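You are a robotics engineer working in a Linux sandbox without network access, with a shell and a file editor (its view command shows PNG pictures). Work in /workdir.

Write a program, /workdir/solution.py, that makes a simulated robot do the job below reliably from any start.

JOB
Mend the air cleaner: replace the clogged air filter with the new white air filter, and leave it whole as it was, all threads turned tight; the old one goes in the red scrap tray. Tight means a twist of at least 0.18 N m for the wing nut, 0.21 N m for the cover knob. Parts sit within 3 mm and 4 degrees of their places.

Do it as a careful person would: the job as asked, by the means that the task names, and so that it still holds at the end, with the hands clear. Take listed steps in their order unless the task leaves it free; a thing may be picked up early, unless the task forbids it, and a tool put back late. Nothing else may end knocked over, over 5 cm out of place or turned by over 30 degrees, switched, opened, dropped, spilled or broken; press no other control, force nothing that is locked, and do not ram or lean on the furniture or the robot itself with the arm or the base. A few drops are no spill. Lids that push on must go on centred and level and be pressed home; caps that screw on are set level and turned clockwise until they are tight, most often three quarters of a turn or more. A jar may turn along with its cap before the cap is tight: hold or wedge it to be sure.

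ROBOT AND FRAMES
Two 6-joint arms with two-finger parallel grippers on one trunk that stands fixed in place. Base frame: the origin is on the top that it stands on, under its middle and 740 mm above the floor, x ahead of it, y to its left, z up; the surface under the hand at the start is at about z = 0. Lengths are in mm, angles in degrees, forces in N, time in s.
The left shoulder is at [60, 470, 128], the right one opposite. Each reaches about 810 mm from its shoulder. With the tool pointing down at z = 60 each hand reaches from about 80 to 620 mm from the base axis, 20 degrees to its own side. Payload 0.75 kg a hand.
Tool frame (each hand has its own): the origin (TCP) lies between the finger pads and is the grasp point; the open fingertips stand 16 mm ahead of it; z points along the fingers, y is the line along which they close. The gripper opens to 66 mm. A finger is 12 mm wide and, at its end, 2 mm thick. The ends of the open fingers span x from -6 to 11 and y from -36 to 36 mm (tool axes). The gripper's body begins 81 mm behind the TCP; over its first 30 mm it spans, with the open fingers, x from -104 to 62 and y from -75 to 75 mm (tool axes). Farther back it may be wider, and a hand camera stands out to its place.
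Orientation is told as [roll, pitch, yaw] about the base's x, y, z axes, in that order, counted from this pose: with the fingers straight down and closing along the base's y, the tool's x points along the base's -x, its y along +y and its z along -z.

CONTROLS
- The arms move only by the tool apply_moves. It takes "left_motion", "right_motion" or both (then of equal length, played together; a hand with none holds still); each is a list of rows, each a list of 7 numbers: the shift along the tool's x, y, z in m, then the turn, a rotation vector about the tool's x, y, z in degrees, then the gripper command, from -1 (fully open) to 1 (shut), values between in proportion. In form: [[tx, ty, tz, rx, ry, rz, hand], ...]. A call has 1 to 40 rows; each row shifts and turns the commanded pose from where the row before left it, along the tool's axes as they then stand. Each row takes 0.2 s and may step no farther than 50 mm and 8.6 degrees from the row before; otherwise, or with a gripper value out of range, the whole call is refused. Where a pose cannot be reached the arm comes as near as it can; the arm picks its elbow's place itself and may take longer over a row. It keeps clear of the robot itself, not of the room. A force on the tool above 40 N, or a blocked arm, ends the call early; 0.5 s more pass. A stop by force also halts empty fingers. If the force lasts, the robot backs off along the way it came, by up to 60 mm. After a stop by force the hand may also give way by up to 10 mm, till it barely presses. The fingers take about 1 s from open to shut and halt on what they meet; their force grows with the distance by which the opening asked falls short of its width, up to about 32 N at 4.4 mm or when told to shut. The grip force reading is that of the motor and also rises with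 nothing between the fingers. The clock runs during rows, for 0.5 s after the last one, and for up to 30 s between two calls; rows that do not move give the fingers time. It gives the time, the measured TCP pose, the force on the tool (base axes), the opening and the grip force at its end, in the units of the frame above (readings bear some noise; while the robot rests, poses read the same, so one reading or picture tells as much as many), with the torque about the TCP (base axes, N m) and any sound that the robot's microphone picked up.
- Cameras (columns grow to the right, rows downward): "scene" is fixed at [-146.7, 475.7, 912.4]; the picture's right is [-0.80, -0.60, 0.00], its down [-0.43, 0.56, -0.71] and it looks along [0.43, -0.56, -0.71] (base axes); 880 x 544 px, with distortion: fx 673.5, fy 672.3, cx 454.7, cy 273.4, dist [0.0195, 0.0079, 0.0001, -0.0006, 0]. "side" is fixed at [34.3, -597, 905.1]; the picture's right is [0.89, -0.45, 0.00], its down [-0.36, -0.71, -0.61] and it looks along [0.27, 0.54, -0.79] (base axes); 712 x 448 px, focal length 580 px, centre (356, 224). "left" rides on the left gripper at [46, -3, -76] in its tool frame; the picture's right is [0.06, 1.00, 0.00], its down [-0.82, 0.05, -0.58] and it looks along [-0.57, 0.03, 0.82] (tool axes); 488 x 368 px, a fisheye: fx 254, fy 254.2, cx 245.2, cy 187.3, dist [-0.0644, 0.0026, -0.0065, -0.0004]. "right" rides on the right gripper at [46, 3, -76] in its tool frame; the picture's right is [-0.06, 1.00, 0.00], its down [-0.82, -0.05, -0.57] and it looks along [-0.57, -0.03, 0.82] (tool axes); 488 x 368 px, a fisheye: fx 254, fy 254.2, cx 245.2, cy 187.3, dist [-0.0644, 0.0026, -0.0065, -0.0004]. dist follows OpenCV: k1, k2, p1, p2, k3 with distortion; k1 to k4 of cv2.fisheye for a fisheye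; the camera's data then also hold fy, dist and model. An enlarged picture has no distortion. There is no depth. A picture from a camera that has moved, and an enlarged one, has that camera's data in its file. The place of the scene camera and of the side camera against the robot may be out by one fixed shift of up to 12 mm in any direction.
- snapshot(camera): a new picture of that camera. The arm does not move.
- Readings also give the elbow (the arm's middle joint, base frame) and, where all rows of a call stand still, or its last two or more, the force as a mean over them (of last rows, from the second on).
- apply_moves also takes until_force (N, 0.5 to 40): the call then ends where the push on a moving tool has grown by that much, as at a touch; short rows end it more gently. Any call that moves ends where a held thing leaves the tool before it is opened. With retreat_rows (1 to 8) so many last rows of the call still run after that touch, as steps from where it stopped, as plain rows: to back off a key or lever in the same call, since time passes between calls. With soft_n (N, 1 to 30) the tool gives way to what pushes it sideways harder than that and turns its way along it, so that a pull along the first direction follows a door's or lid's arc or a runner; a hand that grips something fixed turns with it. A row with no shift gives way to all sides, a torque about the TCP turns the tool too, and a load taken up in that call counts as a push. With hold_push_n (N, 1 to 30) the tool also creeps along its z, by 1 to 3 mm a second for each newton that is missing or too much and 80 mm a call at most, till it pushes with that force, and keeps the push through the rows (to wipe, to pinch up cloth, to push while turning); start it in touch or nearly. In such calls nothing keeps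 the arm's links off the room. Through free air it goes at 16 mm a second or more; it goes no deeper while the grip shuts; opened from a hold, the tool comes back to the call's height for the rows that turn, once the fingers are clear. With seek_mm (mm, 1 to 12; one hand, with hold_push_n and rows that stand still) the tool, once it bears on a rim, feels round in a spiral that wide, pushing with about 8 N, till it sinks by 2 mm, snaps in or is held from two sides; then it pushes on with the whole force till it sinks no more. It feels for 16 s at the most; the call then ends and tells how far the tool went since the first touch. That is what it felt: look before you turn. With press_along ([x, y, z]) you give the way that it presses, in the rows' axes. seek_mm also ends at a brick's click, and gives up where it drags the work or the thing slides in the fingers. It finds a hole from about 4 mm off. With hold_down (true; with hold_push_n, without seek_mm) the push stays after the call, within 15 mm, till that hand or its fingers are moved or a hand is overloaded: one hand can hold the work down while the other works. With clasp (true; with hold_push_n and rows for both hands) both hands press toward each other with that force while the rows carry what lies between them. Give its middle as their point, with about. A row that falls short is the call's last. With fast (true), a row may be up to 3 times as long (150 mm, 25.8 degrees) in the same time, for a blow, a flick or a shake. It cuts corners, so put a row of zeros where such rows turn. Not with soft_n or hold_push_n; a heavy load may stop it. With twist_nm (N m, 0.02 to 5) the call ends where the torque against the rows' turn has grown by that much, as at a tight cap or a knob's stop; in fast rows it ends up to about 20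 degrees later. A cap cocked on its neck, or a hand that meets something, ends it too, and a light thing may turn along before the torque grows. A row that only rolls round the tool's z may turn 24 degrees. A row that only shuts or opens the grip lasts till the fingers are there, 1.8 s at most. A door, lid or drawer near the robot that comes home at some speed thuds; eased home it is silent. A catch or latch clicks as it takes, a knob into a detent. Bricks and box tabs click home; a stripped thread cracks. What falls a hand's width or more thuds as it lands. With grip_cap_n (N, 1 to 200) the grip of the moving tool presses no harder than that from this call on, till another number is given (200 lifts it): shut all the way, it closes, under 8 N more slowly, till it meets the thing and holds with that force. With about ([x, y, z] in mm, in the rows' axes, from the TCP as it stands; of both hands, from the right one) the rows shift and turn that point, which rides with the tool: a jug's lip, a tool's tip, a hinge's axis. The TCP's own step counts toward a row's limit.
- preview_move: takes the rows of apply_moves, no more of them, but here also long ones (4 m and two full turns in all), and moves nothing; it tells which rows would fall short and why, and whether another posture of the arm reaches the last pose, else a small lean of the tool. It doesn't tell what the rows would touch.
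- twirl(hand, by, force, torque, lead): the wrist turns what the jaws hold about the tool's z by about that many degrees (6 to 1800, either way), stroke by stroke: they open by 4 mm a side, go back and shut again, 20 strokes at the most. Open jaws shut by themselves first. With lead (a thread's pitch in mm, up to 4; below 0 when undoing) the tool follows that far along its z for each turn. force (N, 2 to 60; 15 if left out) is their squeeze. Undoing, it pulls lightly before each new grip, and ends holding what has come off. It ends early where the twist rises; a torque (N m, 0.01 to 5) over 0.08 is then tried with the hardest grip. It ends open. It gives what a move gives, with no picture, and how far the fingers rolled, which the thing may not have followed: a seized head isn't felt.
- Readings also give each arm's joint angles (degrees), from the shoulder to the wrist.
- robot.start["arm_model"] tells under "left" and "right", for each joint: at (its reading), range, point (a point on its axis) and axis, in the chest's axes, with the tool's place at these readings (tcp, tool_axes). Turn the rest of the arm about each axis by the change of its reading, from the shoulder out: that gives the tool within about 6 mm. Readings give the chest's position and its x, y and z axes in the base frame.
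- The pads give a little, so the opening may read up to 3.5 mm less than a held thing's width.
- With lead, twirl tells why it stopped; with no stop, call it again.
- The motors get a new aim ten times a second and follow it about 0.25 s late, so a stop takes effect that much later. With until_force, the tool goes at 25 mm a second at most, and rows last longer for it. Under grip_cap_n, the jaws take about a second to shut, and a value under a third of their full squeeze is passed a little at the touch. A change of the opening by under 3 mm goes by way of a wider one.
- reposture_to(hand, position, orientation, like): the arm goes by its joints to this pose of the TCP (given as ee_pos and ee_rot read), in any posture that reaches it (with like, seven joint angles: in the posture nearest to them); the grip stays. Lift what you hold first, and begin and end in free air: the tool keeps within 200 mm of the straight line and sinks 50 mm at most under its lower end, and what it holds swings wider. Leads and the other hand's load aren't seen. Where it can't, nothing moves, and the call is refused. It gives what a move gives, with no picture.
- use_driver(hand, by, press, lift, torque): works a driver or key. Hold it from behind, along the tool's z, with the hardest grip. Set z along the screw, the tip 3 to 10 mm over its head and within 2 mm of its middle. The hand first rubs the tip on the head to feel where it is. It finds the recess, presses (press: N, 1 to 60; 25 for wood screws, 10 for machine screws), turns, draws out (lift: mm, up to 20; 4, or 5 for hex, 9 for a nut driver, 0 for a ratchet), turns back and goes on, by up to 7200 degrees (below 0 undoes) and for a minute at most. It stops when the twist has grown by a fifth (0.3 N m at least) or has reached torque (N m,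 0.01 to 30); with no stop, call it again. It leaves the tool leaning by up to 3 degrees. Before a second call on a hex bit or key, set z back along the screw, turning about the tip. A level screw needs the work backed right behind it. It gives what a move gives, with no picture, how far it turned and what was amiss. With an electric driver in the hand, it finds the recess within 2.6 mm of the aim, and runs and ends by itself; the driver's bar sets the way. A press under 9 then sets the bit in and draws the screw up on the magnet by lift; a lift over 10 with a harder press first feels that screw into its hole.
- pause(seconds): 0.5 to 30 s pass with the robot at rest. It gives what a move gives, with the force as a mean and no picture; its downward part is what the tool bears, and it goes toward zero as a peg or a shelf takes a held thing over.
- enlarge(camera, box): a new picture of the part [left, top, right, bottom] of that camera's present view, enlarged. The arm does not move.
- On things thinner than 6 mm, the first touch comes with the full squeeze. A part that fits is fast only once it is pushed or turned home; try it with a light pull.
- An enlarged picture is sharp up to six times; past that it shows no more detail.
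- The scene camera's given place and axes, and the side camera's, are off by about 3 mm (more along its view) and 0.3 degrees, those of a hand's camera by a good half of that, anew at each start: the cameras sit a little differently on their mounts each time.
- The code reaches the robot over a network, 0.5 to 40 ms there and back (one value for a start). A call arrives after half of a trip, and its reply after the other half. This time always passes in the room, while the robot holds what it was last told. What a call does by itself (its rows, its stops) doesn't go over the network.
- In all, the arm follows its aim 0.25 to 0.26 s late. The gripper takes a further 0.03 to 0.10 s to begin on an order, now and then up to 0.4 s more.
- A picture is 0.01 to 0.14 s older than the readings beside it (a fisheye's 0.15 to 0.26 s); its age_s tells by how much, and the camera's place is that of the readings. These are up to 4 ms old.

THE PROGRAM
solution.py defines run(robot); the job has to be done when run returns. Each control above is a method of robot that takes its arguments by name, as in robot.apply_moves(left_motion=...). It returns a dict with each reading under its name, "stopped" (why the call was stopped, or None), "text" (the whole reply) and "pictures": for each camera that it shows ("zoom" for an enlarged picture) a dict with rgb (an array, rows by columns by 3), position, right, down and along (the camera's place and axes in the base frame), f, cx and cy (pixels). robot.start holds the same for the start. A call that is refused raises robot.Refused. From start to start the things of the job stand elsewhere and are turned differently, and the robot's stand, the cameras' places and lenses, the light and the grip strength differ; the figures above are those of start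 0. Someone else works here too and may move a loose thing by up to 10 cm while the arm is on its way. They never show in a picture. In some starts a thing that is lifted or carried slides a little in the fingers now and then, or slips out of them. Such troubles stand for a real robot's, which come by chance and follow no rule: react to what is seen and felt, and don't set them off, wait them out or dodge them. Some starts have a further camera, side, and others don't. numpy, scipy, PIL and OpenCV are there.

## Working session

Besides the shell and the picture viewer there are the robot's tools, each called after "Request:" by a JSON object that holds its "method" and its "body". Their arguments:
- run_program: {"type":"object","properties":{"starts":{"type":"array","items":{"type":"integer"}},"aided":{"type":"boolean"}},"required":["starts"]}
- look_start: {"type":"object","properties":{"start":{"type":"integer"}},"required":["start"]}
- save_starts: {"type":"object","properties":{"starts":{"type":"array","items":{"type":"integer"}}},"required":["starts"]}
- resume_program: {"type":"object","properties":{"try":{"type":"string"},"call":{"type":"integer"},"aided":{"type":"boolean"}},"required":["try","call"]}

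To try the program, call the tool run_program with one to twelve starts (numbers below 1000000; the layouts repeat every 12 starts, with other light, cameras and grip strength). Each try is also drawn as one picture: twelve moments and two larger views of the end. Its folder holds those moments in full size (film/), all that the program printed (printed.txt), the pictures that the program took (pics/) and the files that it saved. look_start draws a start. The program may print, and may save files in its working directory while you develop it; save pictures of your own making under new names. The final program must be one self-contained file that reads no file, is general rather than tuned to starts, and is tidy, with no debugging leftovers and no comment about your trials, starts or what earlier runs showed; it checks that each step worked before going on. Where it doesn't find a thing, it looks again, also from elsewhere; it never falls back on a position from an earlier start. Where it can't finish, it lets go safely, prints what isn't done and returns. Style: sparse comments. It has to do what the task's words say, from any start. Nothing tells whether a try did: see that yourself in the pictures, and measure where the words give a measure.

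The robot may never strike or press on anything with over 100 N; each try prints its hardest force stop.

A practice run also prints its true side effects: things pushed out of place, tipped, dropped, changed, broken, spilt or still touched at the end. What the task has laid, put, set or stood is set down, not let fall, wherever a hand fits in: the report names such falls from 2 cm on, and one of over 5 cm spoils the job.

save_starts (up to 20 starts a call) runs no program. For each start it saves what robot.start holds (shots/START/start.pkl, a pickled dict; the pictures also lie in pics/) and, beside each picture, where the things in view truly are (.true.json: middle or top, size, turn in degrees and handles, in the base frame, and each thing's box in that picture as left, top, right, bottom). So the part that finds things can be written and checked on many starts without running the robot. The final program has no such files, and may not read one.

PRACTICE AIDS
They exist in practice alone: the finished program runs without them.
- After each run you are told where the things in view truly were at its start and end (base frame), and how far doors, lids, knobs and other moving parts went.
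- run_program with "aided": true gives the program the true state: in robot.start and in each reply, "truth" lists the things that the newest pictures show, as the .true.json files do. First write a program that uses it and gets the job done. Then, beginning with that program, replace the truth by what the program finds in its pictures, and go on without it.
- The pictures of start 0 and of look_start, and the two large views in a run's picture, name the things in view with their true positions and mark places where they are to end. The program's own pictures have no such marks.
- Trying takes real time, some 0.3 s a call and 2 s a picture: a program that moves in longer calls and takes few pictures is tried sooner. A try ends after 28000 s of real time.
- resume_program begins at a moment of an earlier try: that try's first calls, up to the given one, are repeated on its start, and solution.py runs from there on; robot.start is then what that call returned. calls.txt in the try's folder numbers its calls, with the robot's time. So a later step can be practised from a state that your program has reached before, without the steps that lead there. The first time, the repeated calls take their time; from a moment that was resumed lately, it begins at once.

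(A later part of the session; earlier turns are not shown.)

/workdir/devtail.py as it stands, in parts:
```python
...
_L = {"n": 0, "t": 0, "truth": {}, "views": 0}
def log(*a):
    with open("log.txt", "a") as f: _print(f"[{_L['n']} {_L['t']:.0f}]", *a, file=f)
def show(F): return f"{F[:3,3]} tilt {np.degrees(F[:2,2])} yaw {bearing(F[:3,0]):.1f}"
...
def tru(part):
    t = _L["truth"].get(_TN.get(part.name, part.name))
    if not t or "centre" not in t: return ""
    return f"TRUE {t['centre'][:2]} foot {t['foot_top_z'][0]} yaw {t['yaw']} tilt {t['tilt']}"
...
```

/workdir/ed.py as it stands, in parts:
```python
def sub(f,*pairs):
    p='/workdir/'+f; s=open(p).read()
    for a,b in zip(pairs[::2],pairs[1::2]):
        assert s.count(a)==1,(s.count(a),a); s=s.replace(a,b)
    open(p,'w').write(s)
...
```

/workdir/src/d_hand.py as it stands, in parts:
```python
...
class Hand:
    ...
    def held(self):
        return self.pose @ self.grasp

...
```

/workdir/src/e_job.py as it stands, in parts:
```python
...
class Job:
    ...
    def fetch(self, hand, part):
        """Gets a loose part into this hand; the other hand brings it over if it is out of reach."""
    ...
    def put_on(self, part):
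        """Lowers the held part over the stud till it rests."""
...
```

```bash
cd /workdir; sed -n 228,275p src/e_job.py; cat src/c_vision.py src/c_zmap.py
```

```text
        self.worker = self.nearest(self.cleaner)
        self.calibrate(self.worker)

    def calibrate(self, hand):
        """Looks all round from over the cleaner, to learn where the hand truly is and where there is room."""
        for wrist in (0, -120, 120):
            self.travel(hand, self.over_cleaner(hand, 235, wrist))
            view, shape = self.observe(hand), self.assembly()
            # Which end of the base is the long one is hard to tell from afar.
            ends = [self.cleaner, self.cleaner @ upright((0, 0, 0), 180)]
            self.cleaner = max(ends, key=lambda end: fit(view, shape, end, (3, 3, 3, 1, 1, 1), 12).quality)
            self.relief.carve(hand.view(self.robot.snapshot(camera=hand.side)["pictures"][hand.side]))

    # ---- getting about

    def nearest(self, frame):
        return min(self.hands, key=lambda hand: hand.distance(frame[:3, 3]))

    def other(self, hand):
        return self.hands[hand is self.hands[0]]

    def reaching(self, hand, part):
        """This hand if it reaches the part, else the nearest one."""
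        return hand if hand.distance(part.frame[:3, 3]) <= WORK_RANGE else self.nearest(part.frame)

    def in_hand(self):
        return [hand.part for hand in self.hands]

    def loose(self):
        parts = (self.tray, self.new, self.old, self.plate, self.nut, self.cover, self.knob)
        return [part for part in parts if part.frame is not None and part not in self.mounted + self.in_hand()]

    def heights(self, margin, without=None):
        shapes = [placed(part.shape, part.frame) for part in self.loose() if part is not without]
        if self.cleaner is not None:
            shapes.append(placed(self.assembly(), self.cleaner))
        return self.relief.heights(sum(shapes, []), margin)

    def travel(self, hand, target):
        """Goes to the target over whatever lies between, with the other hand out of the way."""
        if target is not hand.home and apart(self.other(hand).pose, self.other(hand).home) > 40:
            self.retreat(self.other(hand))
        if tilt_of(hand.pose) > 50:
            hand.follow(line(hand.aim, hand.aim @ pose(-60 * UP), 10))
            hand.move(hand.home)
        start, end = hand.pose[:3, 3], target[:3, 3]
        foot = -hand.part.hold if hand.part else -16
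        if apart(hand.pose, target) > 25 or abs(hand.wrist_at(target) - hand.wrist) > 30:
# ---------------------------------------------------------------- vision

def white_balance(rgb):
    """Channel gains that make the bench grey."""
    pixels = rgb[::3, ::3].reshape(-1, 3) + 1.0
    level = pixels.mean(1)
    pixels = pixels[(level >= np.percentile(level, 55)) & (level <= np.percentile(level, 97))]
    chroma = pixels / pixels.mean(1, keepdims=True)
    grey = np.median(chroma, 0)
    for _ in range(3):
        spread = np.abs(chroma - grey).max(1)
        grey = np.median(chroma[spread <= np.median(spread)], 0)
    return 1 / grey


def camera_pose(picture):
    u, _, v = np.linalg.svd(np.array([picture["right"], picture["down"], picture["along"]], float).T)
    return pose(picture["position"], u @ v)


class View:
    """A picture with its lens and the pose of its camera."""

    def __init__(self, picture, gains, frame):
        self.image = (picture["rgb"] * gains).astype(np.float32)
        self.frame = frame
        self.focal = np.array([picture["f"], picture.get("fy", picture["f"])])
        self.centre = np.array([picture["cx"], picture["cy"]]) - 0.5
        self.fisheye = picture.get("model") == "fisheye"
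        self.dist = np.zeros(5)
        self.dist[:len(picture.get("dist", ()))] = picture.get("dist", ())
        self.size = np.array(self.image.shape[1::-1])
        self.hidden = np.zeros(self.size[::-1], np.uint8)

    def project(self, points):
        local = carry(inverse(self.frame), points)
        k = self.dist
        if self.fisheye:
            radius = norm(local[..., :2]) + 1e-9
            t = np.minimum(np.arctan2(radius, local[..., 2]), 1.3)
            flat = local[..., :2] * (t * np.polyval([k[3], k[2], k[1], k[0], 1], t * t) / radius)[..., None]
        else:
            flat = local[..., :2] / np.maximum(local[..., 2:], 1.0)
            flat = flat * np.polyval([k[4], k[1], k[0], 1], np.minimum((flat ** 2).sum(-1), 1.0))[..., None]
        return np.clip(self.centre + self.focal * flat, -2e4, 2e4)

    def inside(self, pixels, margin=3):
        ok = ((pixels >= margin) & (pixels <= self.size - 1 - margin)).all(-1)
        return ok & (norm((pixels - self.centre) / self.focal) < 0.98) if self.fisheye else ok

    def pick(self, image, pixels):
        pixels = np.clip(np.rint(pixels), 0, self.size - 1).astype(int)
        return image[pixels[..., 1], pixels[..., 0]]

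    def sample(self, pixels, image=None):
        pixels = pixels.astype(np.float32)
        return cv2.remap(self.image if image is None else image, pixels[..., 0], pixels[..., 1], cv2.INTER_LINEAR,
                         borderMode=cv2.BORDER_REPLICATE)

    def outline(self, points):
        """Indices and pixels of the points that bound a convex piece."""
        pixels = self.project(points)
        order = cv2.convexHull(pixels.astype(np.float32), returnPoints=False)[:, 0]
        return order, pixels[order]

    def hide(self, shape, mask=None):
        """Adds the pixels that a shape covers to a mask."""
        mask = self.hidden if mask is None else mask
        for points, _ in shape:
            hull = np.rint(self.outline(points)[1]).astype(np.int32)
            cv2.fillConvexPoly(mask, hull, 1)
            cv2.polylines(mask, [hull], True, 1, 3)


def model_edges(view, shape, frame, masked=True):
    """Visible edge samples of a shape: its own points, pixels, outward normals and colours of the inside."""
    mask, found = view.hidden * np.uint8(masked), []
    for points, colour in shape[::-1]:
        solid = carry(frame, points)
        if colour is not None:
            order, corners = view.outline(solid)
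            sides = np.roll(corners, -1, 0) - corners
            run = np.r_[0, np.cumsum(norm(sides))]
            at = np.linspace(0, run[-1], int(np.clip(run[-1] / 4, 8, 200)), endpoint=False)
            samples = np.column_stack([np.interp(at, run, c) for c in points[np.r_[order, order[0]]].T])
            normals = unit(sides[np.searchsorted(run[:-1], at, "right") - 1])[:, ::-1] * [1, -1]
            pixels = view.project(carry(frame, samples))
            ok = view.inside(pixels, 5) & (view.pick(mask, pixels) == 0)
            if colour is BRASS:
                body = np.zeros_like(mask)
                view.hide(placed([p for p in shape if p.colour is BRASS and p.points is not points], frame), body)
                ok &= view.pick(body, pixels) == 0
            found.append((samples[ok], pixels[ok], normals[ok], np.tile(colour, (ok.sum(), 1))))
        view.hide([Piece(solid, None)], mask)
    return [np.concatenate(column) for column in zip(*found)]


def contrast(difference, colours):
    return np.where(colours.any(-1), (difference * colours).sum(-1), norm(difference) / 1.7)


def nearest_edges(view, pixels, normals, colours, reach):
    """Offset and strength of the best matching picture edge along each normal."""
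    steps = np.arange(-reach - 3, reach + 3.01, 0.5)
    line = pixels[:, None] + steps[None, :, None] * normals[:, None]
    along = (normals[:, ::-1] * [1, -1])[:, None]
    profile = sum(view.sample(line + k * along) for k in (-1.5, 0, 1.5)) / 3
    slope = 2 * gaussian_filter1d(profile, 1.6, axis=1, order=1)
    edge = contrast(-slope, colours[:, None])
    peak = (edge >= np.roll(edge, 1, 1)) & (edge > np.roll(edge, -1, 1)) & (np.abs(steps) <= reach)
    score = np.where(peak, edge * (1 - 0.5 * (steps / reach) ** 2), -1)
    best, rows = np.clip(score.argmax(1), 1, len(steps) - 2), np.arange(len(pixels))
    a, b, c = (edge[rows, best + k] for k in (-1, 0, 1))
    return steps[best] + 0.25 * np.clip((a - c) / (a - 2 * b + c - 1e-9), -1, 1), np.where(score[rows, best] > 0, b, 0)


Match = namedtuple("Match", "frame quality")
FAIR, GOOD, SURE = 0.45, 0.6, 0.78


def fit(view, shape, guess, slack, reach=16):
    """The pose near guess at which the shape's edges lie on those of an enlarged picture.

    slack tells how far the guess may be off along and about the shape's axes, reach the same in pixels.
    quality is the share of the visible edges that were met.
    """
    pivot = UP * 0.75 * max(points[:, 2].max() for points, _ in shape)
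    stiffness = np.diag(0.7 / np.square(slack))
    frame, total = guess, np.zeros(6)
    for span in [*np.geomspace(reach, 3, 2 + int(2 * np.log2(reach / 3))), 3]:
        points, pixels, normals, colours = model_edges(view, shape, frame)
        if len(points) < 15:
            return Match(guess, 0.0)
        offset, strength = nearest_edges(view, pixels, normals, colours, span)
        pull = np.stack([((view.project(carry(frame, points + 0.1 * e)) - pixels) * normals).sum(1) * 10
                         for e in np.eye(3)], 1)
        jacobian = np.c_[pull, np.radians(np.cross(points - pivot, pull))]
        trust, miss = np.clip((strength - 1) / 4, 0, 1), offset
        for scale in np.geomspace(span / 2, span / 7, 6):
            weighted = jacobian.T * (trust / (1 + (miss / scale) ** 2) * (3 / span) ** 1.5)
            step = np.linalg.solve(weighted @ jacobian + stiffness, weighted @ offset - stiffness @ total)
            miss = offset - jacobian @ step
        total += step
        frame = frame @ pose(pivot + step[:3], turn(step[3:])) @ pose(-pivot)
    return Match(frame, np.mean((np.abs(miss) < 1.0) & (strength > 1.5)))


def best(matches):
    return max(matches, key=lambda match: match.quality)


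def best_fit(view, shape, guesses, slack, reach=16):
    return best(fit(view, shape, guess, slack, reach) for guess in guesses)


def scan(view, shape, area, step, yaws=(0,), wanted=None, keep=4):
    """The upright poses within area (two corners on the bench) at which the picture is most like the shape."""
    offsets = block(np.arange(-10, 11) * step, np.arange(-10, 11) * step, [0])
    smooth, found = cv2.GaussianBlur(view.image, (0, 0), 1.2), []
    for seed in block(*(np.arange(low + 10 * step, high + 10 * step, 21 * step) for low, high in zip(*area)), [0]):
        centre = view.project(seed)
        if not view.inside(centre, -40):
            continue
        if wanted is not None and (view.pick(view.image, view.project(seed + offsets + 30 * UP)) @ wanted).max() < 20:
            continue
        gap = 1 + 0.7 * step * view.focal[0] / norm(seed - view.frame[:3, 3])
        for yaw in yaws:
            frame = upright(seed, yaw)
            edges = model_edges(view, shape, frame, masked=False)
            if len(edges[0]) < 15:
                continue
            points, _, normals, colours = (column[::1 + len(edges[0]) // 70] for column in edges)
            pixels = view.project(carry(frame, points) + offsets[:, None])
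            seen = view.inside(pixels) & (view.pick(view.hidden, pixels) == 0)
            difference = view.sample(pixels - gap * normals, smooth) - view.sample(pixels + gap * normals, smooth)
            score = (np.clip(contrast(difference, colours) / 15, -0.5, 1) * seen).mean(1)
            found.append((score.max(), shifted(frame, offsets[score.argmax()])))
    kept = []
    for _, frame in sorted(found, key=lambda item: -item[0]):
        if sum(apart(frame, other) < 4 * step for other in kept) < min(len(yaws), 2):
            kept.append(frame)
    return kept[:keep]


def bare_bench(view):
    """The pixels that show nothing but the bench top."""
    image = cv2.GaussianBlur(view.image, (0, 0), 1.3) + 5
    level = image.mean(2)
    rough = np.hypot(*np.gradient(np.log(level))) > 0.016
    plain = ~rough & (np.ptp(image, axis=2) < 0.13 * level)
    count, labels = cv2.connectedComponents(cv2.erode(np.uint8(plain), np.ones((3, 3))), connectivity=4)
    pixels = view.project(block(np.arange(50, 500, 10), np.arange(-500, 500, 10), [0]))
    votes = np.bincount(view.pick(labels, pixels[view.inside(pixels)]), minlength=count + 1)[1:count]
    if votes.sum() < 250:
        return np.zeros(level.shape, bool)
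    levels = np.bincount(labels.ravel(), level.ravel())[1:] / np.bincount(labels.ravel())[1:]
    usual = np.median(np.repeat(levels, votes))
    bare = np.r_[False, (votes >= 250) & (np.abs(np.log(levels / usual)) < 0.22)][labels]
    return cv2.morphologyEx(np.uint8(bare & (level > 0.55 * usual)), cv2.MORPH_CLOSE, np.ones((3, 3))) > 0


class Relief:
    """For each cell of the bench, the height above which some camera has seen free air."""

    STEP = 10
    CORNER = np.array([-150, -700])

    def __init__(self):
        self.cells = block(*(np.arange(low, 700, self.STEP) for low in self.CORNER), [0]).reshape(-1, 140, 3)
        self.top = np.full(self.cells.shape[:2], 270.0)

    def carve(self, view):
        bare = bare_bench(view) & (view.hidden == 0)
        for z in range(0, 270, 15):
            pixels = view.project(self.cells + z * UP)
            free = view.inside(pixels) & view.pick(bare, pixels)
            self.top[free] = np.minimum(self.top[free], z)

    def occupy(self, place, radius, height):
        near = norm((self.cells - place)[..., :2]) < radius
        self.top[near] = np.maximum(self.top[near], height)

    def heights(self, shapes, margin):
        """A lookup of the height of things within margin of points, with these shapes added."""
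        top = self.top.copy()
        for points, _ in shapes:
            cells = np.rint((points[:, 1::-1] - self.CORNER[::-1]) / self.STEP).astype(np.int32)
            top = np.maximum(top, cv2.fillConvexPoly(np.zeros_like(top), cv2.convexHull(cells), points[:, 2].max()))
        size = 2 * round(margin / self.STEP) + 1
        top = cv2.dilate(top, cv2.getStructuringElement(cv2.MORPH_ELLIPSE, (size, size)))

        def lookup(points):
            cells = np.clip(np.rint((points[..., :2] - self.CORNER) / self.STEP), 0, np.array(top.shape) - 1)
            return top[cells[..., 0].astype(int), cells[..., 1].astype(int)]
        return lookup
```

```bash
cd /workdir; cat devtail.py build.py lg.sh ed.py; cat x10.py; ls runs | tail -60
```

```text
# ================================================================ development only
import sys, time, pickle, traceback, os, zlib
np.set_printoptions(precision=2, suppress=True, linewidth=200)
_print = print
_L = {"n": 0, "t": 0, "truth": {}, "views": 0}
def log(*a):
    with open("log.txt", "a") as f: _print(f"[{_L['n']} {_L['t']:.0f}]", *a, file=f)
def show(F): return f"{F[:3,3]} tilt {np.degrees(F[:2,2])} yaw {bearing(F[:3,0]):.1f}"
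_TN = {"new filter": "white air filter", "clogged filter": "clogged air filter", "cover": "air cleaner cover", "scrap tray": "red scrap tray"}
def tru(part):
    t = _L["truth"].get(_TN.get(part.name, part.name))
    if not t or "centre" not in t: return ""
    return f"TRUE {t['centre'][:2]} foot {t['foot_top_z'][0]} yaw {t['yaw']} tilt {t['tilt']}"
class Proxy:
    def __init__(s, r): s.r = r; s.start = r.start; s.Refused = r.Refused
    def __getattr__(s, name):
        def call(**kw):
            rep = getattr(s.r, name)(**kw); _L["n"] += 1; _L["t"] = rep.get("t", _L["t"]); _L["rep"] = rep
            for t in rep.get("truth") or []: _L["truth"][t["name"]] = t
            if name == "apply_moves":
                k = "left" if "left_motion" in kw else "right"; rows = np.array(kw[k + "_motion"])
                g = {a: b for a, b in kw.items() if "motion" not in a}
                log(f"      {k[0]} {len(rows)} rows d{rows[:,:3].sum(0)*1000} r{rows[:,5].sum():.0f} {g or ''} p{rep[k+'_ee_pos']} q6 {rep[k+'_joint angles'][-1]} F{rep[k+'_force']} T{rep[k+'_ft_torque'][2]*100:.0f} w{rep[k+'_gripper_width']}", rep["stopped"] or "",
                    "")
            odd = [l for l in rep.get("text", "").split("\n") if any(x in l.lower() for x in ("sound", "heard", "short", "click", "thud", "crack"))]
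            if odd: log("NOTE", *odd)
            return rep
        return call
_fit = fit
_best = best
def best(ms):
    ms = list(ms); m = _best(ms); _L["q"] = f"q{m.quality*100:.0f} view {_L['n']} (best of {len(ms)})"; return m
def _cur(): return _L.get("view")
def _wrap(cls, name, after=None):
    f = getattr(cls, name)
    def g(self, *a, **k):
        d = [x.name if isinstance(x, Part) else x.side if isinstance(x, Hand) else "" if isinstance(x, (np.ndarray, list, View)) else x for x in a]
        if after is None: log(f"> {name}", *d)
        r = f(self, *a, **k)
        if after: log(f"  {name}:", after(self, r, *a))
        return r
    g.__name__ = name; setattr(cls, name, g)
def _keep(view, shape, m, kind):
    if not hasattr(view, "id"):
        _L["views"] += 1; view.id = _L["n"]
    os.makedirs("fits", exist_ok=True)
    _L.setdefault("fits", {}).setdefault(view.id, []).append(([(np.float32(a), b) for a, b in shape], m.frame, m.quality, np.packbits(view.hidden), view.frame))
    pickle.dump(dict(fits=_L["fits"][view.id], focal=view.focal, centre=view.centre, truth=dict(_L["truth"]), image=cv2.imencode(".png", np.uint8(np.clip(view.image + .5, 0, 255)))[1]), open(f"fits/{view.id:04d}.pkl", "wb"))
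    _L["q"] = f"q{m.quality*100:.0f} view {view.id}"
def fit(view, shape, guess, slack, reach=16):
    m = _fit(view, shape, guess, slack, reach)
    if reach != 8: _keep(view, shape, m, "fit")
    return m
def best_fit(view, shape, guesses, slack, reach=16):
    m = max((_fit(view, shape, g, slack, reach) for g in guesses), key=lambda m: m.quality); _keep(view, shape, m, "best"); _L["q"] += " (wide)"; return m
for _n in ("take_off", "remove", "install", "scrap", "fetch", "pick_up", "put_on", "undo", "sight", "find", "retreat", "set_down", "turn_over", "locate", "withdraw"): _wrap(Job, _n)
_wrap(Job, "search", lambda s, r, *a: f"{a[0].name} {show(r)} {_L['q']}")
_wrap(Job, "observe", lambda s, r, h, *a: f"err {h.error} {_L['q']}" + (f" held {show(inverse(s.cleaner) @ h.pose @ h.grasp)}" if h.part else ""))
_wrap(Job, "inspect", lambda s, r, h, p, *a: f"{p.name} {show(inverse(s.cleaner) @ p.frame)} {_L['q']} {tru(p)}")
_wrap(Job, "spot", lambda s, r, v, p, *a: f"{p.name} {show(r.frame)} {_L['q']} {tru(p)}")
_wrap(Job, "calibrate", lambda s, r, h: f"eye shifts {np.array(h.eye_shifts).round(1).tolist()} err {h.error}")
_wrap(Job, "free_place", lambda s, r, *a: r)
_wrap(Hand, "look", lambda s, r: f"in hand {show(inverse(s.grasp))} {_L['q']} {tru(s.part)}" if s.part else "")
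_wrap(Hand, "approach", lambda s, r, t, *a: f"miss {change_between(s.pose, t)} lag {s.lag}")
_wrap(Hand, "feel", lambda s, r, *a: f"{r} z {s.pose[2,3]:.1f}" + (f" foot {s.held[2,3]:.1f}" if s.part else ""))
_wrap(Hand, "twist_to", lambda s, r, *a: f"{r:.2f}")
_wrap(Job, "tighten", lambda s, r, p: f"{p.name} {r:.2f}")
def print(*a): log("PRINT", *a); _print(*a)
_PARTS = ("new", "old", "plate", "nut", "cover", "knob", "tray")
_HF = ("aim", "home", "reading", "opening", "width", "twist", "eye", "eye_shifts", "gains", "error", "error_when_empty", "lag", "grasp", "girth", "slipped", "askew")
def _dump(j):
    nm = {id(getattr(j, n)): n for n in _PARTS}; st = {k: v for k, v in j.robot.start.items() if k not in ("text", "truth")}
    st["pictures"] = {c: {**p, "rgb": None} for c, p in st["pictures"].items()}
    d = dict(v=1, start=st, frames={n: getattr(j, n).frame for n in _PARTS}, mounted=[nm[id(p)] for p in j.mounted], top=np.int16(j.relief.top), cleaner=j.cleaner, worker=j.hands.index(j.worker), todo=len(j.todo),
             hands=[{**{f: getattr(h, f) for f in _HF}, "part": nm.get(id(h.part))} for h in j.hands], n=_L["n"], fallen=j.fallen and (j.hands.index(j.fallen[0]), nm[id(j.fallen[1])]))
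    os.makedirs("states", exist_ok=True); open(f"states/{_L['n']:04d}.z", "wb").write(zlib.compress(pickle.dumps(d)))
_recover, _init = Job.recover, Job.__init__
def _rec(j):
    if j.worker: _dump(j)
    _recover(j)
Job.recover = _rec
def _ini(j, robot):
    d = pickle.loads(zlib.decompress(_STATE)) if "_STATE" in globals() else None
    if d: robot.start = d["start"]
    _init(j, robot)
    if not d: return
    for n in _PARTS: getattr(j, n).frame = d["frames"][n]
    j.mounted = [getattr(j, n) for n in d["mounted"]]; j.relief.top = np.float64(d["top"]); j.cleaner = d["cleaner"]; j.worker = j.hands[d["worker"]]; j.todo = j.todo[-d["todo"] - ("v" not in d):]
    for h, s in zip(j.hands, d["hands"]): vars(h).update({"error_when_empty": s["error"], **s}, part=s["part"] and getattr(j, s["part"]))
    j.fallen = d["fallen"] and (j.hands[d["fallen"][0]], getattr(j, d["fallen"][1])); _L["n"] = d["n"]
Job.__init__ = _ini
_run = run
def run(robot):
    t0 = time.process_time()
    try:
        (experiment if "experiment" in globals() else _run)(Proxy(robot))
    except Exception:
        log(traceback.format_exc()); _print(traceback.format_exc().strip().split("\n")[-1][:200])
    _print("calls", _L["n"], "t", _L["t"], "cpu", round(time.process_time() - t0))
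import glob,sys
s=''.join(open(f).read() for f in sorted(glob.glob('/workdir/src/*.py')))
if 'final' not in sys.argv:
    s+=open('/workdir/devtail.py').read()
    for a in sys.argv[1:]: s+=f'\n_STATE = {open(a,"rb").read()!r}\n' if a.endswith('.z') else open(a).read()
open('/workdir/solution.py','w').write(s)
compile(s,'solution.py','exec')
#!/bin/bash
# lg.sh run from to [grep -E pattern]
awk -v a=$2 -v b=$3 '{n=substr($1,2)+0; if (n>=a && n<=b) print}' runs/$1/log.txt | grep -v "look: $" | grep -E "${4:-.}" | sed -E 's/  +/ /g; s/\[ /[/g; s/ \]/]/g; s/([0-9]\.[0-9])[0-9]+/\1/g; s/d\[-?0\. -?0\. -?0\.\] //; s/ r-?0 / /; s/ view [0-9]+//; s/stopped in row ([0-9]+) \([a-z]+ hand\): /STOP\1 /; s/; the commanded pose.*//; s/, /,/g; s/ rows//' | cut -c1-${W:-170}
def sub(f,*pairs):
    p='/workdir/'+f; s=open(p).read()
    for a,b in zip(pairs[::2],pairs[1::2]):
        assert s.count(a)==1,(s.count(a),a); s=s.replace(a,b)
    open(p,'w').write(s)
def between(f,a,b,new):
    p='/workdir/'+f; s=open(p).read(); i=s.index(a); j=s.index(b,i+1) if b else len(s); open(p,'w').write(s[:i]+new+s[j:])
def experiment(robot):
    j = Job(robot); l, r = j.hands
    r.opening = OPEN; j.sight(r, j.plate)
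    rim = Part("filter plate", UPTURNED_PLATE, hold=21, width=56, frame=j.plate.frame @ UPTURN)
    j.grip(r, rim, j.grip_on_bench(r, rim)); r.rise(20)
    j.set_down(r, j.free_place(rim, [l, r], np.array([250, 0, 0.])))
    j.plate.frame = rim.frame @ UPTURN
    real = globals()["best_fit"]; n = [0]
    def once(view, shape, guesses, slack, reach=16):
        m = real(view, shape, guesses, slack, reach)
        if reach == 30:
            n[0] += 1
            if n[0] == 2: return Match(m.frame, 0.1)
        return m
    globals()["best_fit"] = once
    j.persist(j.pick_up, l, j.plate)
    l.look()
    j.withdraw()
021_start115
021_start116
021_start117
021_start118
021_start119
021_start121
022_start108
022_start110
022_start111
022_start112
022_start115
022_start116
022_start120
022_start121
022_start127
022_start129
022_start130
022_start131
023_start111
024_start115
025_start132
025_start133
025_start134
025_start135
025_start136
025_start137
025_start138
025_start139
025_start140
025_start141
025_start142
025_start143
026_start140
027_start142
028_start144
028_start145
028_start146
028_start147
028_start148
028_start149
028_start150
028_start151
028_start152
028_start153
028_start154
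028_start155
029_start148
030_start148
031_start156
031_start157
031_start158
031_start159
031_start160
031_start161
031_start162
031_start163
031_start164
031_start165
031_start166
031_start167
```

```bash
cd /workdir; sed -n 275,312p src/e_job.py; ./lg.sh 031_start158 417 620 "feel|PRINT|observe|look|put_on|inspect" | head -90
```

```text
        if apart(hand.pose, target) > 25 or abs(hand.wrist_at(target) - hand.wrist) > 30:
            underside = revolve((0, foot), (20, foot), (40, foot), (60, 15), (80, 45), (100, 81), (128, 81), n=24)
            swept = np.linspace(start, end, 40)[:, None] * [1, 1, 0] + underside
            level = np.clip((self.heights(10)(swept) - underside[:, 2]).max() + 20, TALLEST - foot, 300)
            if start[2] < level - 3:
                hand.move(shifted(hand.pose, UP * (level - start[2])))
            above = shifted(target, UP * max(0, max(level, start[2] - 60) - end[2]))
            hand.turn_to(above)
            hand.move(above)
            hand.lag = change_between(hand.reading, hand.aim)
        unsure = min(TALLEST - foot, hand.pose[2, 3]) - end[2]
        hand.move(shifted(target, UP * max(unsure, 0)))
        if unsure > 0 and hand.feel(-unsure, force=11):
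            self.relief.occupy(end, 40, TALLEST)
            hand.rise(40)
            raise Mishap(f"something is in the {hand.side} hand's way")

    def retreat(self, hand):
        self.travel(hand, hand.home)

    def on_stud(self, height, yaw=0.0):
        return upright(self.cleaner[:3, 3] + UP * height, yaw)

    def over_cleaner(self, hand, height, wrist=None):
        """A tool pose on the stud's axis, by default with the camera where it sees most of the base."""
        heading = bearing(self.cleaner[:3, 3] - hand.shoulder)
        if wrist is None:
            wrist = np.clip(wrap(heading - bearing(self.cleaner[:3, 1])), -110, 110)
        return self.on_stud(height, heading - wrist) @ pose(rotation=DOWN)

    def hover(self, hand, part):
        """Brings the open hand over the topmost part on the stud."""
        hand.opening = OPEN
        self.travel(hand, self.over_cleaner(hand, max(part.frame[2, 3] + part.height + 40, STUD_TIP + 25)))

    def grips(self, hand, part, frame):
        """The tool poses, within the wrist's range, that grip a part at this frame."""
        options = [frame @ upright(UP * part.hold, yaw) @ pose((PAD, 0, 0), DOWN)
[417 580] > put_on new filter
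[423 587] look: in hand [5.7 3.6 43.7] tilt [-1.7 -2.9] yaw -151.3 q83 
[423 587] observe: err [10.2 9.8 -1.6 -0.1 -4.8 -3.2] q79 held [-2.9 -0.0 197.2] tilt [-0.7 0.6] yaw 60.7
[429 594] look: in hand [5.9 3.3 43.7] tilt [-1.9 -2.8] yaw -154.6 q86 
[429 594] observe: err [10.2 9.6 -1.7 -0.2 -4.8 -2.8] q78 held [0.4 -0.1 180.3] tilt [-0.0 -0.3] yaw 63.3
[431 600] feel: False z 142.8 foot 99.0
[438 608] look: in hand [5.9 3.3 43.7] tilt [-1.9 -2.8] yaw -154.3 q87 
[438 608] observe: err [10.4 9.8 -2.2 -0.7 -4.8 -1.8] q57 held [0.5 -0.3 89.2] tilt [-0.0 0.6] yaw 60.6
[445 617] look: in hand [5.9 3.3 43.7] tilt [-1.9 -2.8] yaw -154.3 q87 
[445 617] observe: err [11.7 8.7 -0.7 0.4 -4.3 -1.8] q58 held [0.4 -0.7 89.7] tilt [0.4 -1.3] yaw 59.7
[453 627] look: in hand [5.9 3.2 43.7] tilt [-2.0 -2.8] yaw -154.7 q88 
[453 627] observe: err [11.7 8.7 -0.6 0.5 -4.5 -2.0] q55 held [0.8 -0.5 87.6] tilt [-0.2 0.1] yaw 60.1
[459 635] look: in hand [5.9 3.3 43.7] tilt [-2.0 -2.8] yaw -154.6 q88 
[459 635] observe: err [11.9 8.7 -0.0 0.7 -4.4 -2.1] q59 held [0.4 -0.4 89.5] tilt [0.1 -0.0] yaw 59.9
[462 639] feel: True z 119.4 foot 75.6
[467 644] look: in hand [6.0 3.2 43.6] tilt [-1.5 -2.0] yaw -154.5 q87 
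[467 644] observe: err [11.2 9.3 -1.7 -0.2 -4.6 -1.6] q59 held [-0.0 -0.9 87.1] tilt [-0.5 1.8] yaw 60.1
[474 652] look: in hand [6.0 3.2 43.6] tilt [-1.5 -2.0] yaw -154.8 q88 
[474 652] observe: err [10.9 9.4 -1.7 -0.1 -4.5 -1.7] q59 held [-0.3 0.1 90.2] tilt [-0.0 -0.2] yaw 60.3
[477 656] feel: True z 118.6 foot 74.9
[485 666] look: in hand [5.5 3.2 43.5] tilt [1.0 -0.5] yaw -152.4 q81 
[485 666] observe: err [10.9 9.4 -2.0 -0.2 -4.4 -1.6] q57 held [1.7 -2.2 88.9] tilt [-0.0 2.8] yaw 57.3
[491 673] look: in hand [5.4 3.3 43.5] tilt [1.0 -0.4] yaw -150.9 q81 
[491 673] observe: err [10.9 9.0 -1.8 0. -4.0 -1.5] q57 held [2.3 0.1 89.0] tilt [0.3 -0.4] yaw 58.4
[494 677] feel: True z 118.9 foot 75.2
[498 680] look: in hand [4.9 3.0 43.8] tilt [4.1 1.0] yaw -151.1 q77 (wide) 
[498 680] observe: err [10.9 9.0 -1.9 0.0 -4.0 -1.7] q56 held [-2.1 -2.1 88.6] tilt [0.2 3.2] yaw 60.1
[505 689] look: in hand [4.9 3.0 43.7] tilt [4.1 1.0] yaw -151.3 q77 (wide) 
[505 689] observe: err [10.9 8.4 -0.9 0.8 -3.7 -1.4] q55 held [-2.5 -0.0 90.8] tilt [0.2 -0.9] yaw 60.2
[509 695] feel: True z 119.8 foot 75.9
[518 706] look: in hand [4.7 2.8 43.6] tilt [6.5 2.6] yaw -151.7 q70 (wide) 
[518 706] observe: err [10.5 8.9 -1.1 0.3 -4.1 -1.7] q54 held [-0.7 -0.4 88.6] tilt [-0.6 3.5] yaw 60.0
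[526 716] look: in hand [4.7 2.8 43.6] tilt [6.5 2.5] yaw -151.9 q71 (wide) 
[526 716] observe: err [10.4 8.2 -1.0 0.7 -3.8 -1.8] q56 held [0.2 1.6 90.6] tilt [0.4 -0.4] yaw 60.4
[529 720] feel: True z 121.9 foot 78.1
[537 730] look: in hand [3.6 2.3 44.] tilt [12.3 5.2] yaw -151.7 q70 (wide) 
[537 730] observe: err [10. 8.5 -1.0 0.3 -4.0 -1.8] q62 held [-1.4 -6.0 89.] tilt [0.2 6.7] yaw 59.4
[537 730] PRINT Trying again: the new filter has turned in the fingers
[542 740] feel: False z 92.8 foot 48.8
[544 742] look: in hand [2.7 1.5 45.0] tilt [10.6 3.2] yaw -155.9 q55 (wide) 
[547 746] feel: True z 42.9 foot -2.2
[557 759] feel: False z 44.1
[559 762] > put_on new filter
[565 770] look: in hand [1.7 2.0 42.7] tilt [1.5 -3.6] yaw -149.4 q77 (wide) 
[565 770] observe: err [9.8 9.5 -0.5 0.3 -4.7 -3.1] q78 held [-2.9 4.8 195.2] tilt [-1.0 0.2] yaw 58.4
[571 778] look: in hand [1.7 2.0 42.7] tilt [1.5 -3.6] yaw -149.7 q78 (wide) 
[571 778] observe: err [10.2 9.8 -0.9 0.0 -4.7 -2.9] q77 held [-0.0 -0.1 178.9] tilt [0.1 0.3] yaw 60.5
[574 784] feel: False z 141.2 foot 98.4
[580 791] look: in hand [1.7 1.9 42.8] tilt [1.4 -3.5] yaw -150.2 q83 
[580 791] observe: err [10.9 10.0 -1.8 -0.4 -4.4 -1.9] q61 held [0.8 -0.1 88.5] tilt [0.4 0.5] yaw 61.6
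[585 797] look: in hand [1.7 1.9 42.8] tilt [1.4 -3.5] yaw -150.1 q82 
[585 797] observe: err [11.4 9.4 -0.6 0.5 -4.2 -1.8] q61 held [0.2 0.0 89.9] tilt [0.0 -0.8] yaw 60.1
[589 802] feel: True z 118.2 foot 75.3
[598 813] look: in hand [1.4 1.6 42.9] tilt [3.3 -1.7] yaw -149.9 q74 (wide) 
[598 813] observe: err [11.3 10.4 -1.4 -0.5 -4.2 -1.8] q59 held [0.0 -1.8 87.9] tilt [-0.7 3.6] yaw 59.2
[606 823] look: in hand [1.4 1.6 42.9] tilt [3.2 -1.7] yaw -150.0 q73 (wide) 
[606 823] observe: err [10.5 9.0 -0.8 0.4 -4.2 -1.8] q62 held [-0.3 -0.2 90.7] tilt [-0.2 -1.1] yaw 60.3
[610 828] feel: True z 118.2 foot 75.2
[617 836] look: in hand [1.1 1.4 42.9] tilt [4.9 -0.1] yaw -150.2 q73 (wide) 
[617 836] observe: err [10.7 9.2 -1.0 0.4 -4.3 -1.9] q65 held [2.4 -1.4 88.8] tilt [-0.6 2.3] yaw 59.7
```

```bash
cd /workdir; ls runs/031_start158/states | head -30; python3 - <<'E'
from ed import *
sub('devtail.py', '''(f" foot {s.held[2,3]:.1f}" if s.part else ""))''', '''(f" foot {s.held[2,3]:.1f} {s.held[:2,3]} {tru(s.part)}" if s.part else ""))''')
E
cat > x11.py <<'E'
def experiment(robot):
    j = Job(robot)
    try:
        j.fetch(j.worker, j.new)
        log("cleaner", show(j.cleaner), _L["truth"].get("air cleaner"))
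        j.put_on(j.new)
    except Mishap as m:
        log("MISHAP", m)
    log({k: v for k, v in _L["truth"].items()})
E
./lg.sh 031_start158 380 420 | head -60
```

```text
0026.z
0126.z
0157.z
0293.z
0321.z
0401.z
0537.z
0694.z
0734.z
0794.z
0830.z
1002.z
1047.z
1182.z
[380 532] l 11 d[0.8 -0.3 49.1] {'until_force': np.float64(11.0)} p[27.4,240.7,99.6] q6 12.1 F[-0.8,-0.9,2.1] T2 w52.8 
[380 532] feel: False z 99.6 foot 55.3
[382 533] look: in hand [2.0 0.3 44.2] tilt [-0.4 0.9] yaw -161.4 q89 
[383 535] l 5 d[0.4 -0.0 23.0] r-1 p[29.8,239.9,76.2] q6 12.7 F[-0.4,-1.0,2.8] T-5 w52.8 
[384 536] l 5 d[0.0 -2.9 4.4] p[27.4,240.6,71.2] q6 13.0 F[0.1,-1.0,2.8] T-1 w52.8 
[384 536] approach: miss [-0.5 -0.7 0.5 0.1 0.0 0.2] lag [-4.0 -2.0 2.3 -0.2 0.7 0.3]
[385 538] l 12 d[0.2 -0.3 50.] {'until_force': np.float64(5.0)} p[27.0,240.6,47.2] q6 13.2 F[0.0,-0.7,1.0] T0 w52.8 STOP8 the force on the tool changed by as much as was 
[386 539] l 7 d[0.1 -0.1 26.] {'until_force': np.float64(5.0)} p[27.0,240.8,47.2] q6 13.1 F[-0.1,-0.6,-0.2] T-2 w52.8 STOP3 the force on the tool changed by as much as wa
[386 539] feel: True z 47.2 foot 3.0
[387 540] l 1 p[26.7,241.5,47.1] q6 13.0 F[0.1,-1.7,-2.0] T0 w66.1 
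[388 542] l 6 d[-0.2 0.3 -51.] p[27.7,244.8,92.9] q6 13.4 F[-0.2,-0.7,-4.9] T2 w66.1 
[388 542] > sight left scrap tray
[389 544] l 6 d[5.8 2.4 -204.2] p[23.9,245.3,299.5] q6 13.8 F[0.8,4.3,-4.5] T-3 w66.1 
[390 545] l 4 r-84 p[23.9,244.6,300.8] q6 97.0 F[1.4,4.8,-3.9] T-4 w66.1 
[391 546] l 1 d[-1.5 -2.8 -0.0] p[26.5,239.3,300.9] q6 96.8 F[-0.6,-2.9,1.2] T5 w66.1 
[392 548] l 6 d[-4.9 5.4 183.3] p[29.8,245.4,121.4] q6 95.6 F[-0.5,0.2,2.5] T5 w66.1 
[394 549] spot: scrap tray [23.8 243.4 1.3] tilt [-0.0 1.3] yaw -1.9 q100 
[394 549] > sight left clogged filter
[395 550] l 6 d[2.1 -2.5 -182.5] p[28.4,249.2,296.8] q6 96.2 F[0.9,4.2,-4.2] T-2 w66.1 
[396 552] l 4 r88 p[28.4,248.4,297.9] q6 8.4 F[-0.3,3.9,-4.9] T1 w66.1 
[397 552] l 1 d[-4.8 -2.6 0.2] r1 p[27.7,243.5,298.2] q6 7.8 F[0.7,3.7,-4.6] T-2 w66.1 
[398 554] l 6 d[1.6 2.0 182.2] p[28.2,241.6,122.3] q6 7.6 F[-0.3,-0.6,2.7] T4 w66.1 
[399 555] l 4 d[0.2 0.1 13.5] {'until_force': np.float64(11.0)} p[28.1,241.5,108.2] q6 7.6 F[0.4,-0.8,4.0] T1 w66.1 
[399 555] feel: False z 108.2
[401 556] spot: clogged filter [27.9 240.9 3.6] tilt [0.1 1.2] yaw -105.7 q96 
[401 556] > install new filter
[401 556] > fetch right new filter
[401 556] > pick_up right new filter
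[401 556] > sight right new filter
[401 556] > retreat left
[402 558] l 6 d[-3.3 -1.3 -197.4] p[28.7,242.2,300.8] q6 7.5 F[0.1,4.6,-3.8] T1 w66.1 
[403 561] l 13 d[-6.6 318.6 -37.8] r-90 p[295.1,467.7,333.8] q6 -0.6 F[-4.0,0.1,-4.1] T0 w66.1 
[404 562] l 1 d[-4.8 2.2 3.7] r-1 p[303.3,470.5,333.7] q6 0.3 F[1.7,0.8,3.6] T-7 w66.1 
[405 563] r 2 r27 p[290.5,-478.5,331.3] q6 21.3 F[-0.7,-0.1,-1.1] T0 w66.1 
[406 566] r 12 d[21.3 384.4 55.7] r-72 p[198.4,-79.8,270.4] q6 22.1 F[-2.1,-7.5,-5.6] T-6 w66.1 
[407 568] r 5 d[-9.9 -4.3 153.8] p[197.3,-75.6,123.2] q6 19.7 F[-0.1,0.5,2.5] T2 w66.1 
[408 569] r 5 d[-0.9 -1. 16.4] {'until_force': np.float64(11.0)} p[197.4,-75.1,105.7] q6 19.5 F[0.3,1.3,3.4] T2 w66.1 
[408 569] feel: False z 105.4
[410 570] spot: new filter [207.5 -71.3 2.3] tilt [-1.1 -3.3] yaw 0.5 q100 
[411 571] r 1 r14 p[197.6,-75.7,104.0] q6 33.4 F[0.4,2.3,2.6] T0 w66.1 
[412 572] r 5 d[-2.8 -2.6 24.9] p[198.9,-75.3,80.4] q6 33.6 F[0.5,1.4,1.6] T-1 w66.1 
[413 574] r 5 d[1.6 -1.9 5.8] r1 p[198.4,-79.6,73.4] q6 34.0 F[0.5,2.3,2.3] T-1 w66.1 
[414 575] r 5 d[-0.3 1.1 -0.8] p[198.0,-78.1,75.5] q6 33.7 F[0.0,1.7,2.1] T-1 w66.1 
[414 575] approach: miss [0. 0.1 -0.9 -0.1 -0.1 -0.1] lag [1.2 2.6 -10.6 0.3 0.4 0.0]
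[415 577] r 7 d[-2.1 -1.2 28.7] {'until_force': np.float64(8.0)} p[198.8,-77.1,47.2] q6 33.2 F[0.2,1.3,3.0] T10 w66.1 
[415 577] feel: False z 46.9
[416 579] r 1 p[198.8,-77.3,46.9] q6 33.2 F[0.7,2.0,7.2] T3 w52.8 
[417 580] r 3 d[1.5 0.8 -19.9] p[196.6,-83.1,52.0] q6 33.3 F[-0.7,0.1,-5.4] T-7 w52.8 
[417 580] > put_on new filter
[418 582] r 9 d[23.4 4.6 -221.7] p[197.1,-84.9,282.0] q6 36.2 F[-2.8,-7.8,-5.2] T-2 w52.8 
[419 583] r 2 r-30 p[197.1,-83.6,284.0] q6 6.6 F[-1.9,-7.0,-3.8] T2 w52.8 
[420 585] r 8 d[82.5 178.8 16.8] r-29 p[-1.2,-119.4,279.9] q6 6.3 F[-1.1,9.4,3.9] T0 w52.8 
```

```bash
cd /workdir; python3 build.py runs/031_start158/states/0401.z x11.py
```

```text
(no output)
```

Request:
{"method": "resume_program", "body": {"try": "031_start158", "call": 401, "aided": true}}

```text
start 158: the program ran to its end; ended at 666 s after 82 calls; force stops 0; side effects: ac filter is still touched; picture: runs/032_start158/film.png
truly, at the start (base frame, mm): white air filter middle [200.0, -84.0, 25.0], turned 0.0 degrees; air cleaner cover middle [10.0, -130.0, 116.0], turned -90.0 degrees; cover knob middle [10.0, -130.0, 170.0], turned -90.0 degrees; red scrap tray top [30.0, 250.0, 4.0], turned -90.0 degrees; leaflet middle [380.0, 286.0, 133.0], turned -80.0 degrees; beige paver middle [270.0, -380.0, 12.0], turned -82.0 degrees
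truly, at the end (base frame, mm): white air filter middle [12.0, -125.0, 112.0], turned -124.0 degrees; filter plate middle [321.0, -120.0, 7.0], turned 123.0 degrees; air cleaner cover middle [320.0, -248.0, 44.0], turned -136.0 degrees; wing nut middle [191.0, -196.0, 9.0], turned 106.0 degrees; cover knob middle [135.0, -245.0, 11.0], turned -73.0 degrees; clogged air filter middle [32.0, 247.0, 29.0], turned 122.0 degrees; red scrap tray top [30.0, 250.0, 4.0], turned -90.0 degrees; leaflet middle [380.0, 286.0, 133.0], turned -80.0 degrees; beige paver middle [270.0, -380.0, 12.0], turned -82.0 degrees; red scrap tray middle [30.0, 250.0, 18.0], turned -90.0 degrees
calls 483 t 666.4 cpu 3
```

```bash
cd /workdir; W=260 ./lg.sh 032_start158 401 620 "feel|PRINT|observe|look|put_on|inspect|spot|MISHAP|cleaner|until" | head -70
```

```text
[408 569] r 5 d[-0.9 -0.9 16.4] {'until_force': np.float64(11.0)} p[197.9,-74.7,105.5] q6 19.6 F[0.0,1.0,3.5] T1 w66.1 
[408 569] feel: False z 105.2
[410 570] spot: new filter [207.5 -71.1 2.2] tilt [-1.1 -3.3] yaw 1.4 q100 TRUE [200.0,-84.0] foot 0.0 yaw 0.0 tilt 0
[415 579] r 7 d[2.2 1.2 28.8] {'until_force': np.float64(8.0)} p[195.4,-79.6,45.8] q6 -147.2 F[1.7,0.3,2.8] T6 w66.1 
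[415 579] feel: False z 45.5
[417 581] cleaner [13.8 -119.8 0.] tilt [0. 0.] yaw -0.0 None
[417 581] > put_on new filter
[423 590] look: in hand [0.7 0.8 42.2] tilt [-1.0 -2.5] yaw 30.6 q71 (wide) TRUE [11.0,-124.0] foot 194.0 yaw -124.0 tilt 2
[423 590] observe: err [11.3 13.3 -3.1 -1. -4.2 -2.9] q93 held [0.3 4.8 196.3] tilt [1.0 1.2] yaw -121.4
[432 602] look: in hand [0.7 0.9 42.2] tilt [-1.0 -2.5] yaw 31.4 q72 (wide) TRUE [10.0,-130.0] foot 179.0 yaw -122.0 tilt 1
[432 602] observe: err [11.7 13.2 -2.5 -0.7 -4.1 -2.7] q94 held [-0.2 -0.7 180.1] tilt [0.2 -0.2] yaw -120.6
[433 606] r 18 d[5.4 -8.9 79.8] {'until_force': np.float64(11.0)} p[3.7,-134.6,145.3] q6 0.5 F[-1.0,1.0,3.5] T3 w52.4 
[434 607] r 2 d[0.0 -0.1 0.8] {'until_force': np.float64(11.0)} p[3.9,-134.7,144.1] q6 0.5 F[-1.0,-0.1,3.6] T-3 w52.4 
[434 607] feel: False z 141.6 foot 99.3 [15.0 -120.0] TRUE [11.0,-131.0] foot 98.0 yaw -121.0 tilt 1
[441 616] look: in hand [0.7 0.8 42.2] tilt [-1.0 -2.4] yaw 31.3 q71 (wide) TRUE [9.0,-131.0] foot 86.0 yaw -121.0 tilt 1
[441 616] observe: err [11.3 7.3 -1.4 0.1 -3.9 -1.9] q70 held [-1.1 -6.2 89.0] tilt [0.0 -0.6] yaw -119.0
[448 625] look: in hand [0.7 0.8 42.2] tilt [-1.0 -2.4] yaw 31.4 q72 (wide) TRUE [10.0,-125.0] foot 84.0 yaw -122.0 tilt 2
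[448 625] observe: err [11.3 8.4 -1.8 -0.2 -3.9 -1.8] q66 held [-0.0 0.9 87.4] tilt [-0.0 0.4] yaw -119.9
[454 632] look: in hand [0.7 0.8 42.2] tilt [-1.0 -2.4] yaw 31.7 q69 (wide) TRUE [10.0,-126.0] foot 86.0 yaw -122.0 tilt 1
[454 632] observe: err [11.0 8.3 -2.0 -0.3 -3.9 -1.7] q67 held [0.1 0.0 89.3] tilt [0.0 -0.0] yaw -120.4
[455 634] r 7 d[1.6 -3.0 28.8] {'until_force': np.float64(5.0)} p[3.9,-131.0,125.4] q6 1.0 F[0.1,-5.3,-3.3] T-7 w52.4 STOP4 the force on the tool changed by as much as was asked
[456 635] r 6 d[1.1 -2.1 20.5] {'until_force': np.float64(5.0)} p[3.7,-130.1,120.9] q6 0.9 F[0.7,-1.8,-1.1] T1 w52.4 STOP5 the force on the tool changed by as much as was asked
[457 636] r 5 d[0.9 -1.6 16.0] {'until_force': np.float64(5.0)} p[3.7,-129.6,120.7] q6 0.8 F[0.9,-2.1,-0.3] T2 w52.4 STOP3 the force on the tool changed by as much as was asked
[457 636] feel: True z 118.6 foot 76.4 [14.3 -119.9] TRUE [10.0,-126.0] foot 71.0 yaw -121.0 tilt 6
[465 646] look: in hand [1.7 1.2 41.9] tilt [-5.4 -4.4] yaw 30.5 q70 (wide) TRUE [10.0,-126.0] foot 84.0 yaw -121.0 tilt 6
[465 646] observe: err [11.1 8.1 -1.9 -0.3 -3.9 -1.8] q69 held [-0.3 -2.6 89.6] tilt [0.2 4.7] yaw -118.9
[469 650] look: in hand [1.7 1.2 41.8] tilt [-5.4 -4.3] yaw 29.7 q68 (wide) TRUE [10.0,-125.0] foot 87.0 yaw -122.0 tilt 2
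[469 650] observe: err [10.7 7.6 -1.5 -0.1 -3.7 -1.8] q73 held [-0.5 -0.4 89.9] tilt [0.3 -0.2] yaw -119.1
[475 658] look: in hand [1.7 1.2 41.8] tilt [-5.4 -4.3] yaw 30.1 q70 (wide) TRUE [10.0,-125.0] foot 84.0 yaw -123.0 tilt 2
[475 658] observe: err [10.6 8.2 -1.8 -0.3 -3.7 -1.7] q71 held [-0.3 -0.3 87.3] tilt [-0.0 0.6] yaw -120.4
[476 659] r 7 d[3.7 -2.6 28.6] {'until_force': np.float64(5.0)} p[3.8,-130.9,124.3] q6 4.0 F[0.0,-0.9,-1.0] T2 w52.4 STOP3 the force on the tool changed by as much as was asked
[477 660] r 6 d[2.8 -2.0 21.9] {'until_force': np.float64(5.0)} p[3.7,-130.7,120.8] q6 4.0 F[-0.3,-0.9,-1.2] T2 w52.4 STOP4 the force on the tool changed by as much as was asked
[478 662] r 5 d[2.4 -1.7 18.4] {'until_force': np.float64(5.0)} p[3.7,-130.6,120.7] q6 3.9 F[-0.6,-2.2,-1.0] T2 w52.4 STOP3 the force on the tool changed by as much as was asked
[478 662] feel: True z 118.9 foot 77.0 [14.1 -120.3] TRUE [10.0,-126.0] foot 71.0 yaw -124.0 tilt 7
[483 666] look: in hand [2.6 1.9 41.5] tilt [-9.7 -6.8] yaw 31.8 q67 (wide) TRUE [12.0,-125.0] foot 83.0 yaw -124.0 tilt 6
[483 666] observe: err [10.7 7.6 -1.6 0.0 -3.5 -1.8] q70 held [1.9 -2.7 89.1] tilt [0.2 4.1] yaw -122.1
[483 666] MISHAP the new filter has turned in the fingers
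[483 666] {'white air filter': {'name': 'white air filter','centre': [12.0,-125.0,112.0],'size': [54.0,54.0,50.0],'yaw': -124.0,'tilt': 6,'foot_top_z': [83.0,141.0]},'air cleaner cover': {'name': 'air cleaner cover','centre': [320.0,-248.0,44.0],'size': [79.0,
```

```bash
cd /workdir; cat sv.py; python3 sv.py 032_start158 432 441 448 454
```

```text
"""sv.py run id... : overlays of the fits of these views"""
from dv import *
def loadfit(run,i):
    d=pickle.load(open(f'/workdir/runs/{run}/fits/{int(i):04d}.pkl','rb'))
    im=cv2.imdecode(d['image'],1); v=View(dict(rgb=im,f=d['focal'][0],fy=d['focal'][1],cx=d['centre'][0]+.5,cy=d['centre'][1]+.5),1.0,np.eye(4))
    d['fits']=[([Piece(np.float64(a),b) for a,b in s],F,q,np.unpackbits(h)[:im.shape[0]*im.shape[1]].reshape(im.shape[:2]),vf) for s,F,q,h,vf in d['fits']]
    return v,d
def draw(run,i,scale=1,crop=None):
    v,d=loadfit(run,i); im=cv2.resize((255*(v.image/255)**.75).astype(np.uint8),None,fx=scale,fy=scale,interpolation=cv2.INTER_CUBIC)
    last={}
    for f in d['fits']: last[len(f[0]),len(f[0][0][0])]=f
    for s,F,q,h,vf in last.values():
        v.hidden=h; v.frame=vf; p,px,n,c=model_edges(v,s,F)
        if not len(p): continue
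        o,st=nearest_edges(v,px,n,c,3)
        for u,oo,ss in zip(px,o,st): cv2.circle(im,tuple(int(x) for x in ((u+.5)*scale-.5)*8),6,(0,255,0) if abs(oo)<1 and ss>1.5 else (0,80,255),-1,cv2.LINE_AA,3)
    if crop: im=im[int(crop[1]*scale):int(crop[3]*scale),int(crop[0]*scale):int(crop[2]*scale)].copy()
    cv2.putText(im,f"{run} {i} "+' '.join(f'{f[2]:.2f}' for f in last.values()),(3,16),0,.55,(255,255,0),1,cv2.LINE_AA)
    return im
if __name__=='__main__':
    ims=[];sc=1;crop=None;h=400;cols=4
    for a in sys.argv[1:]:
        if 'start' in a: run=a
        elif a=='z': sc=2; crop=(124,220,364,460); h=480
        elif a[0]=='h': h=int(a[1:])
        elif a[0]=='c': cols=int(a[1:])
        else: ims.append(draw(run,a,sc,crop))
    sheet(ims,cols,h)
```

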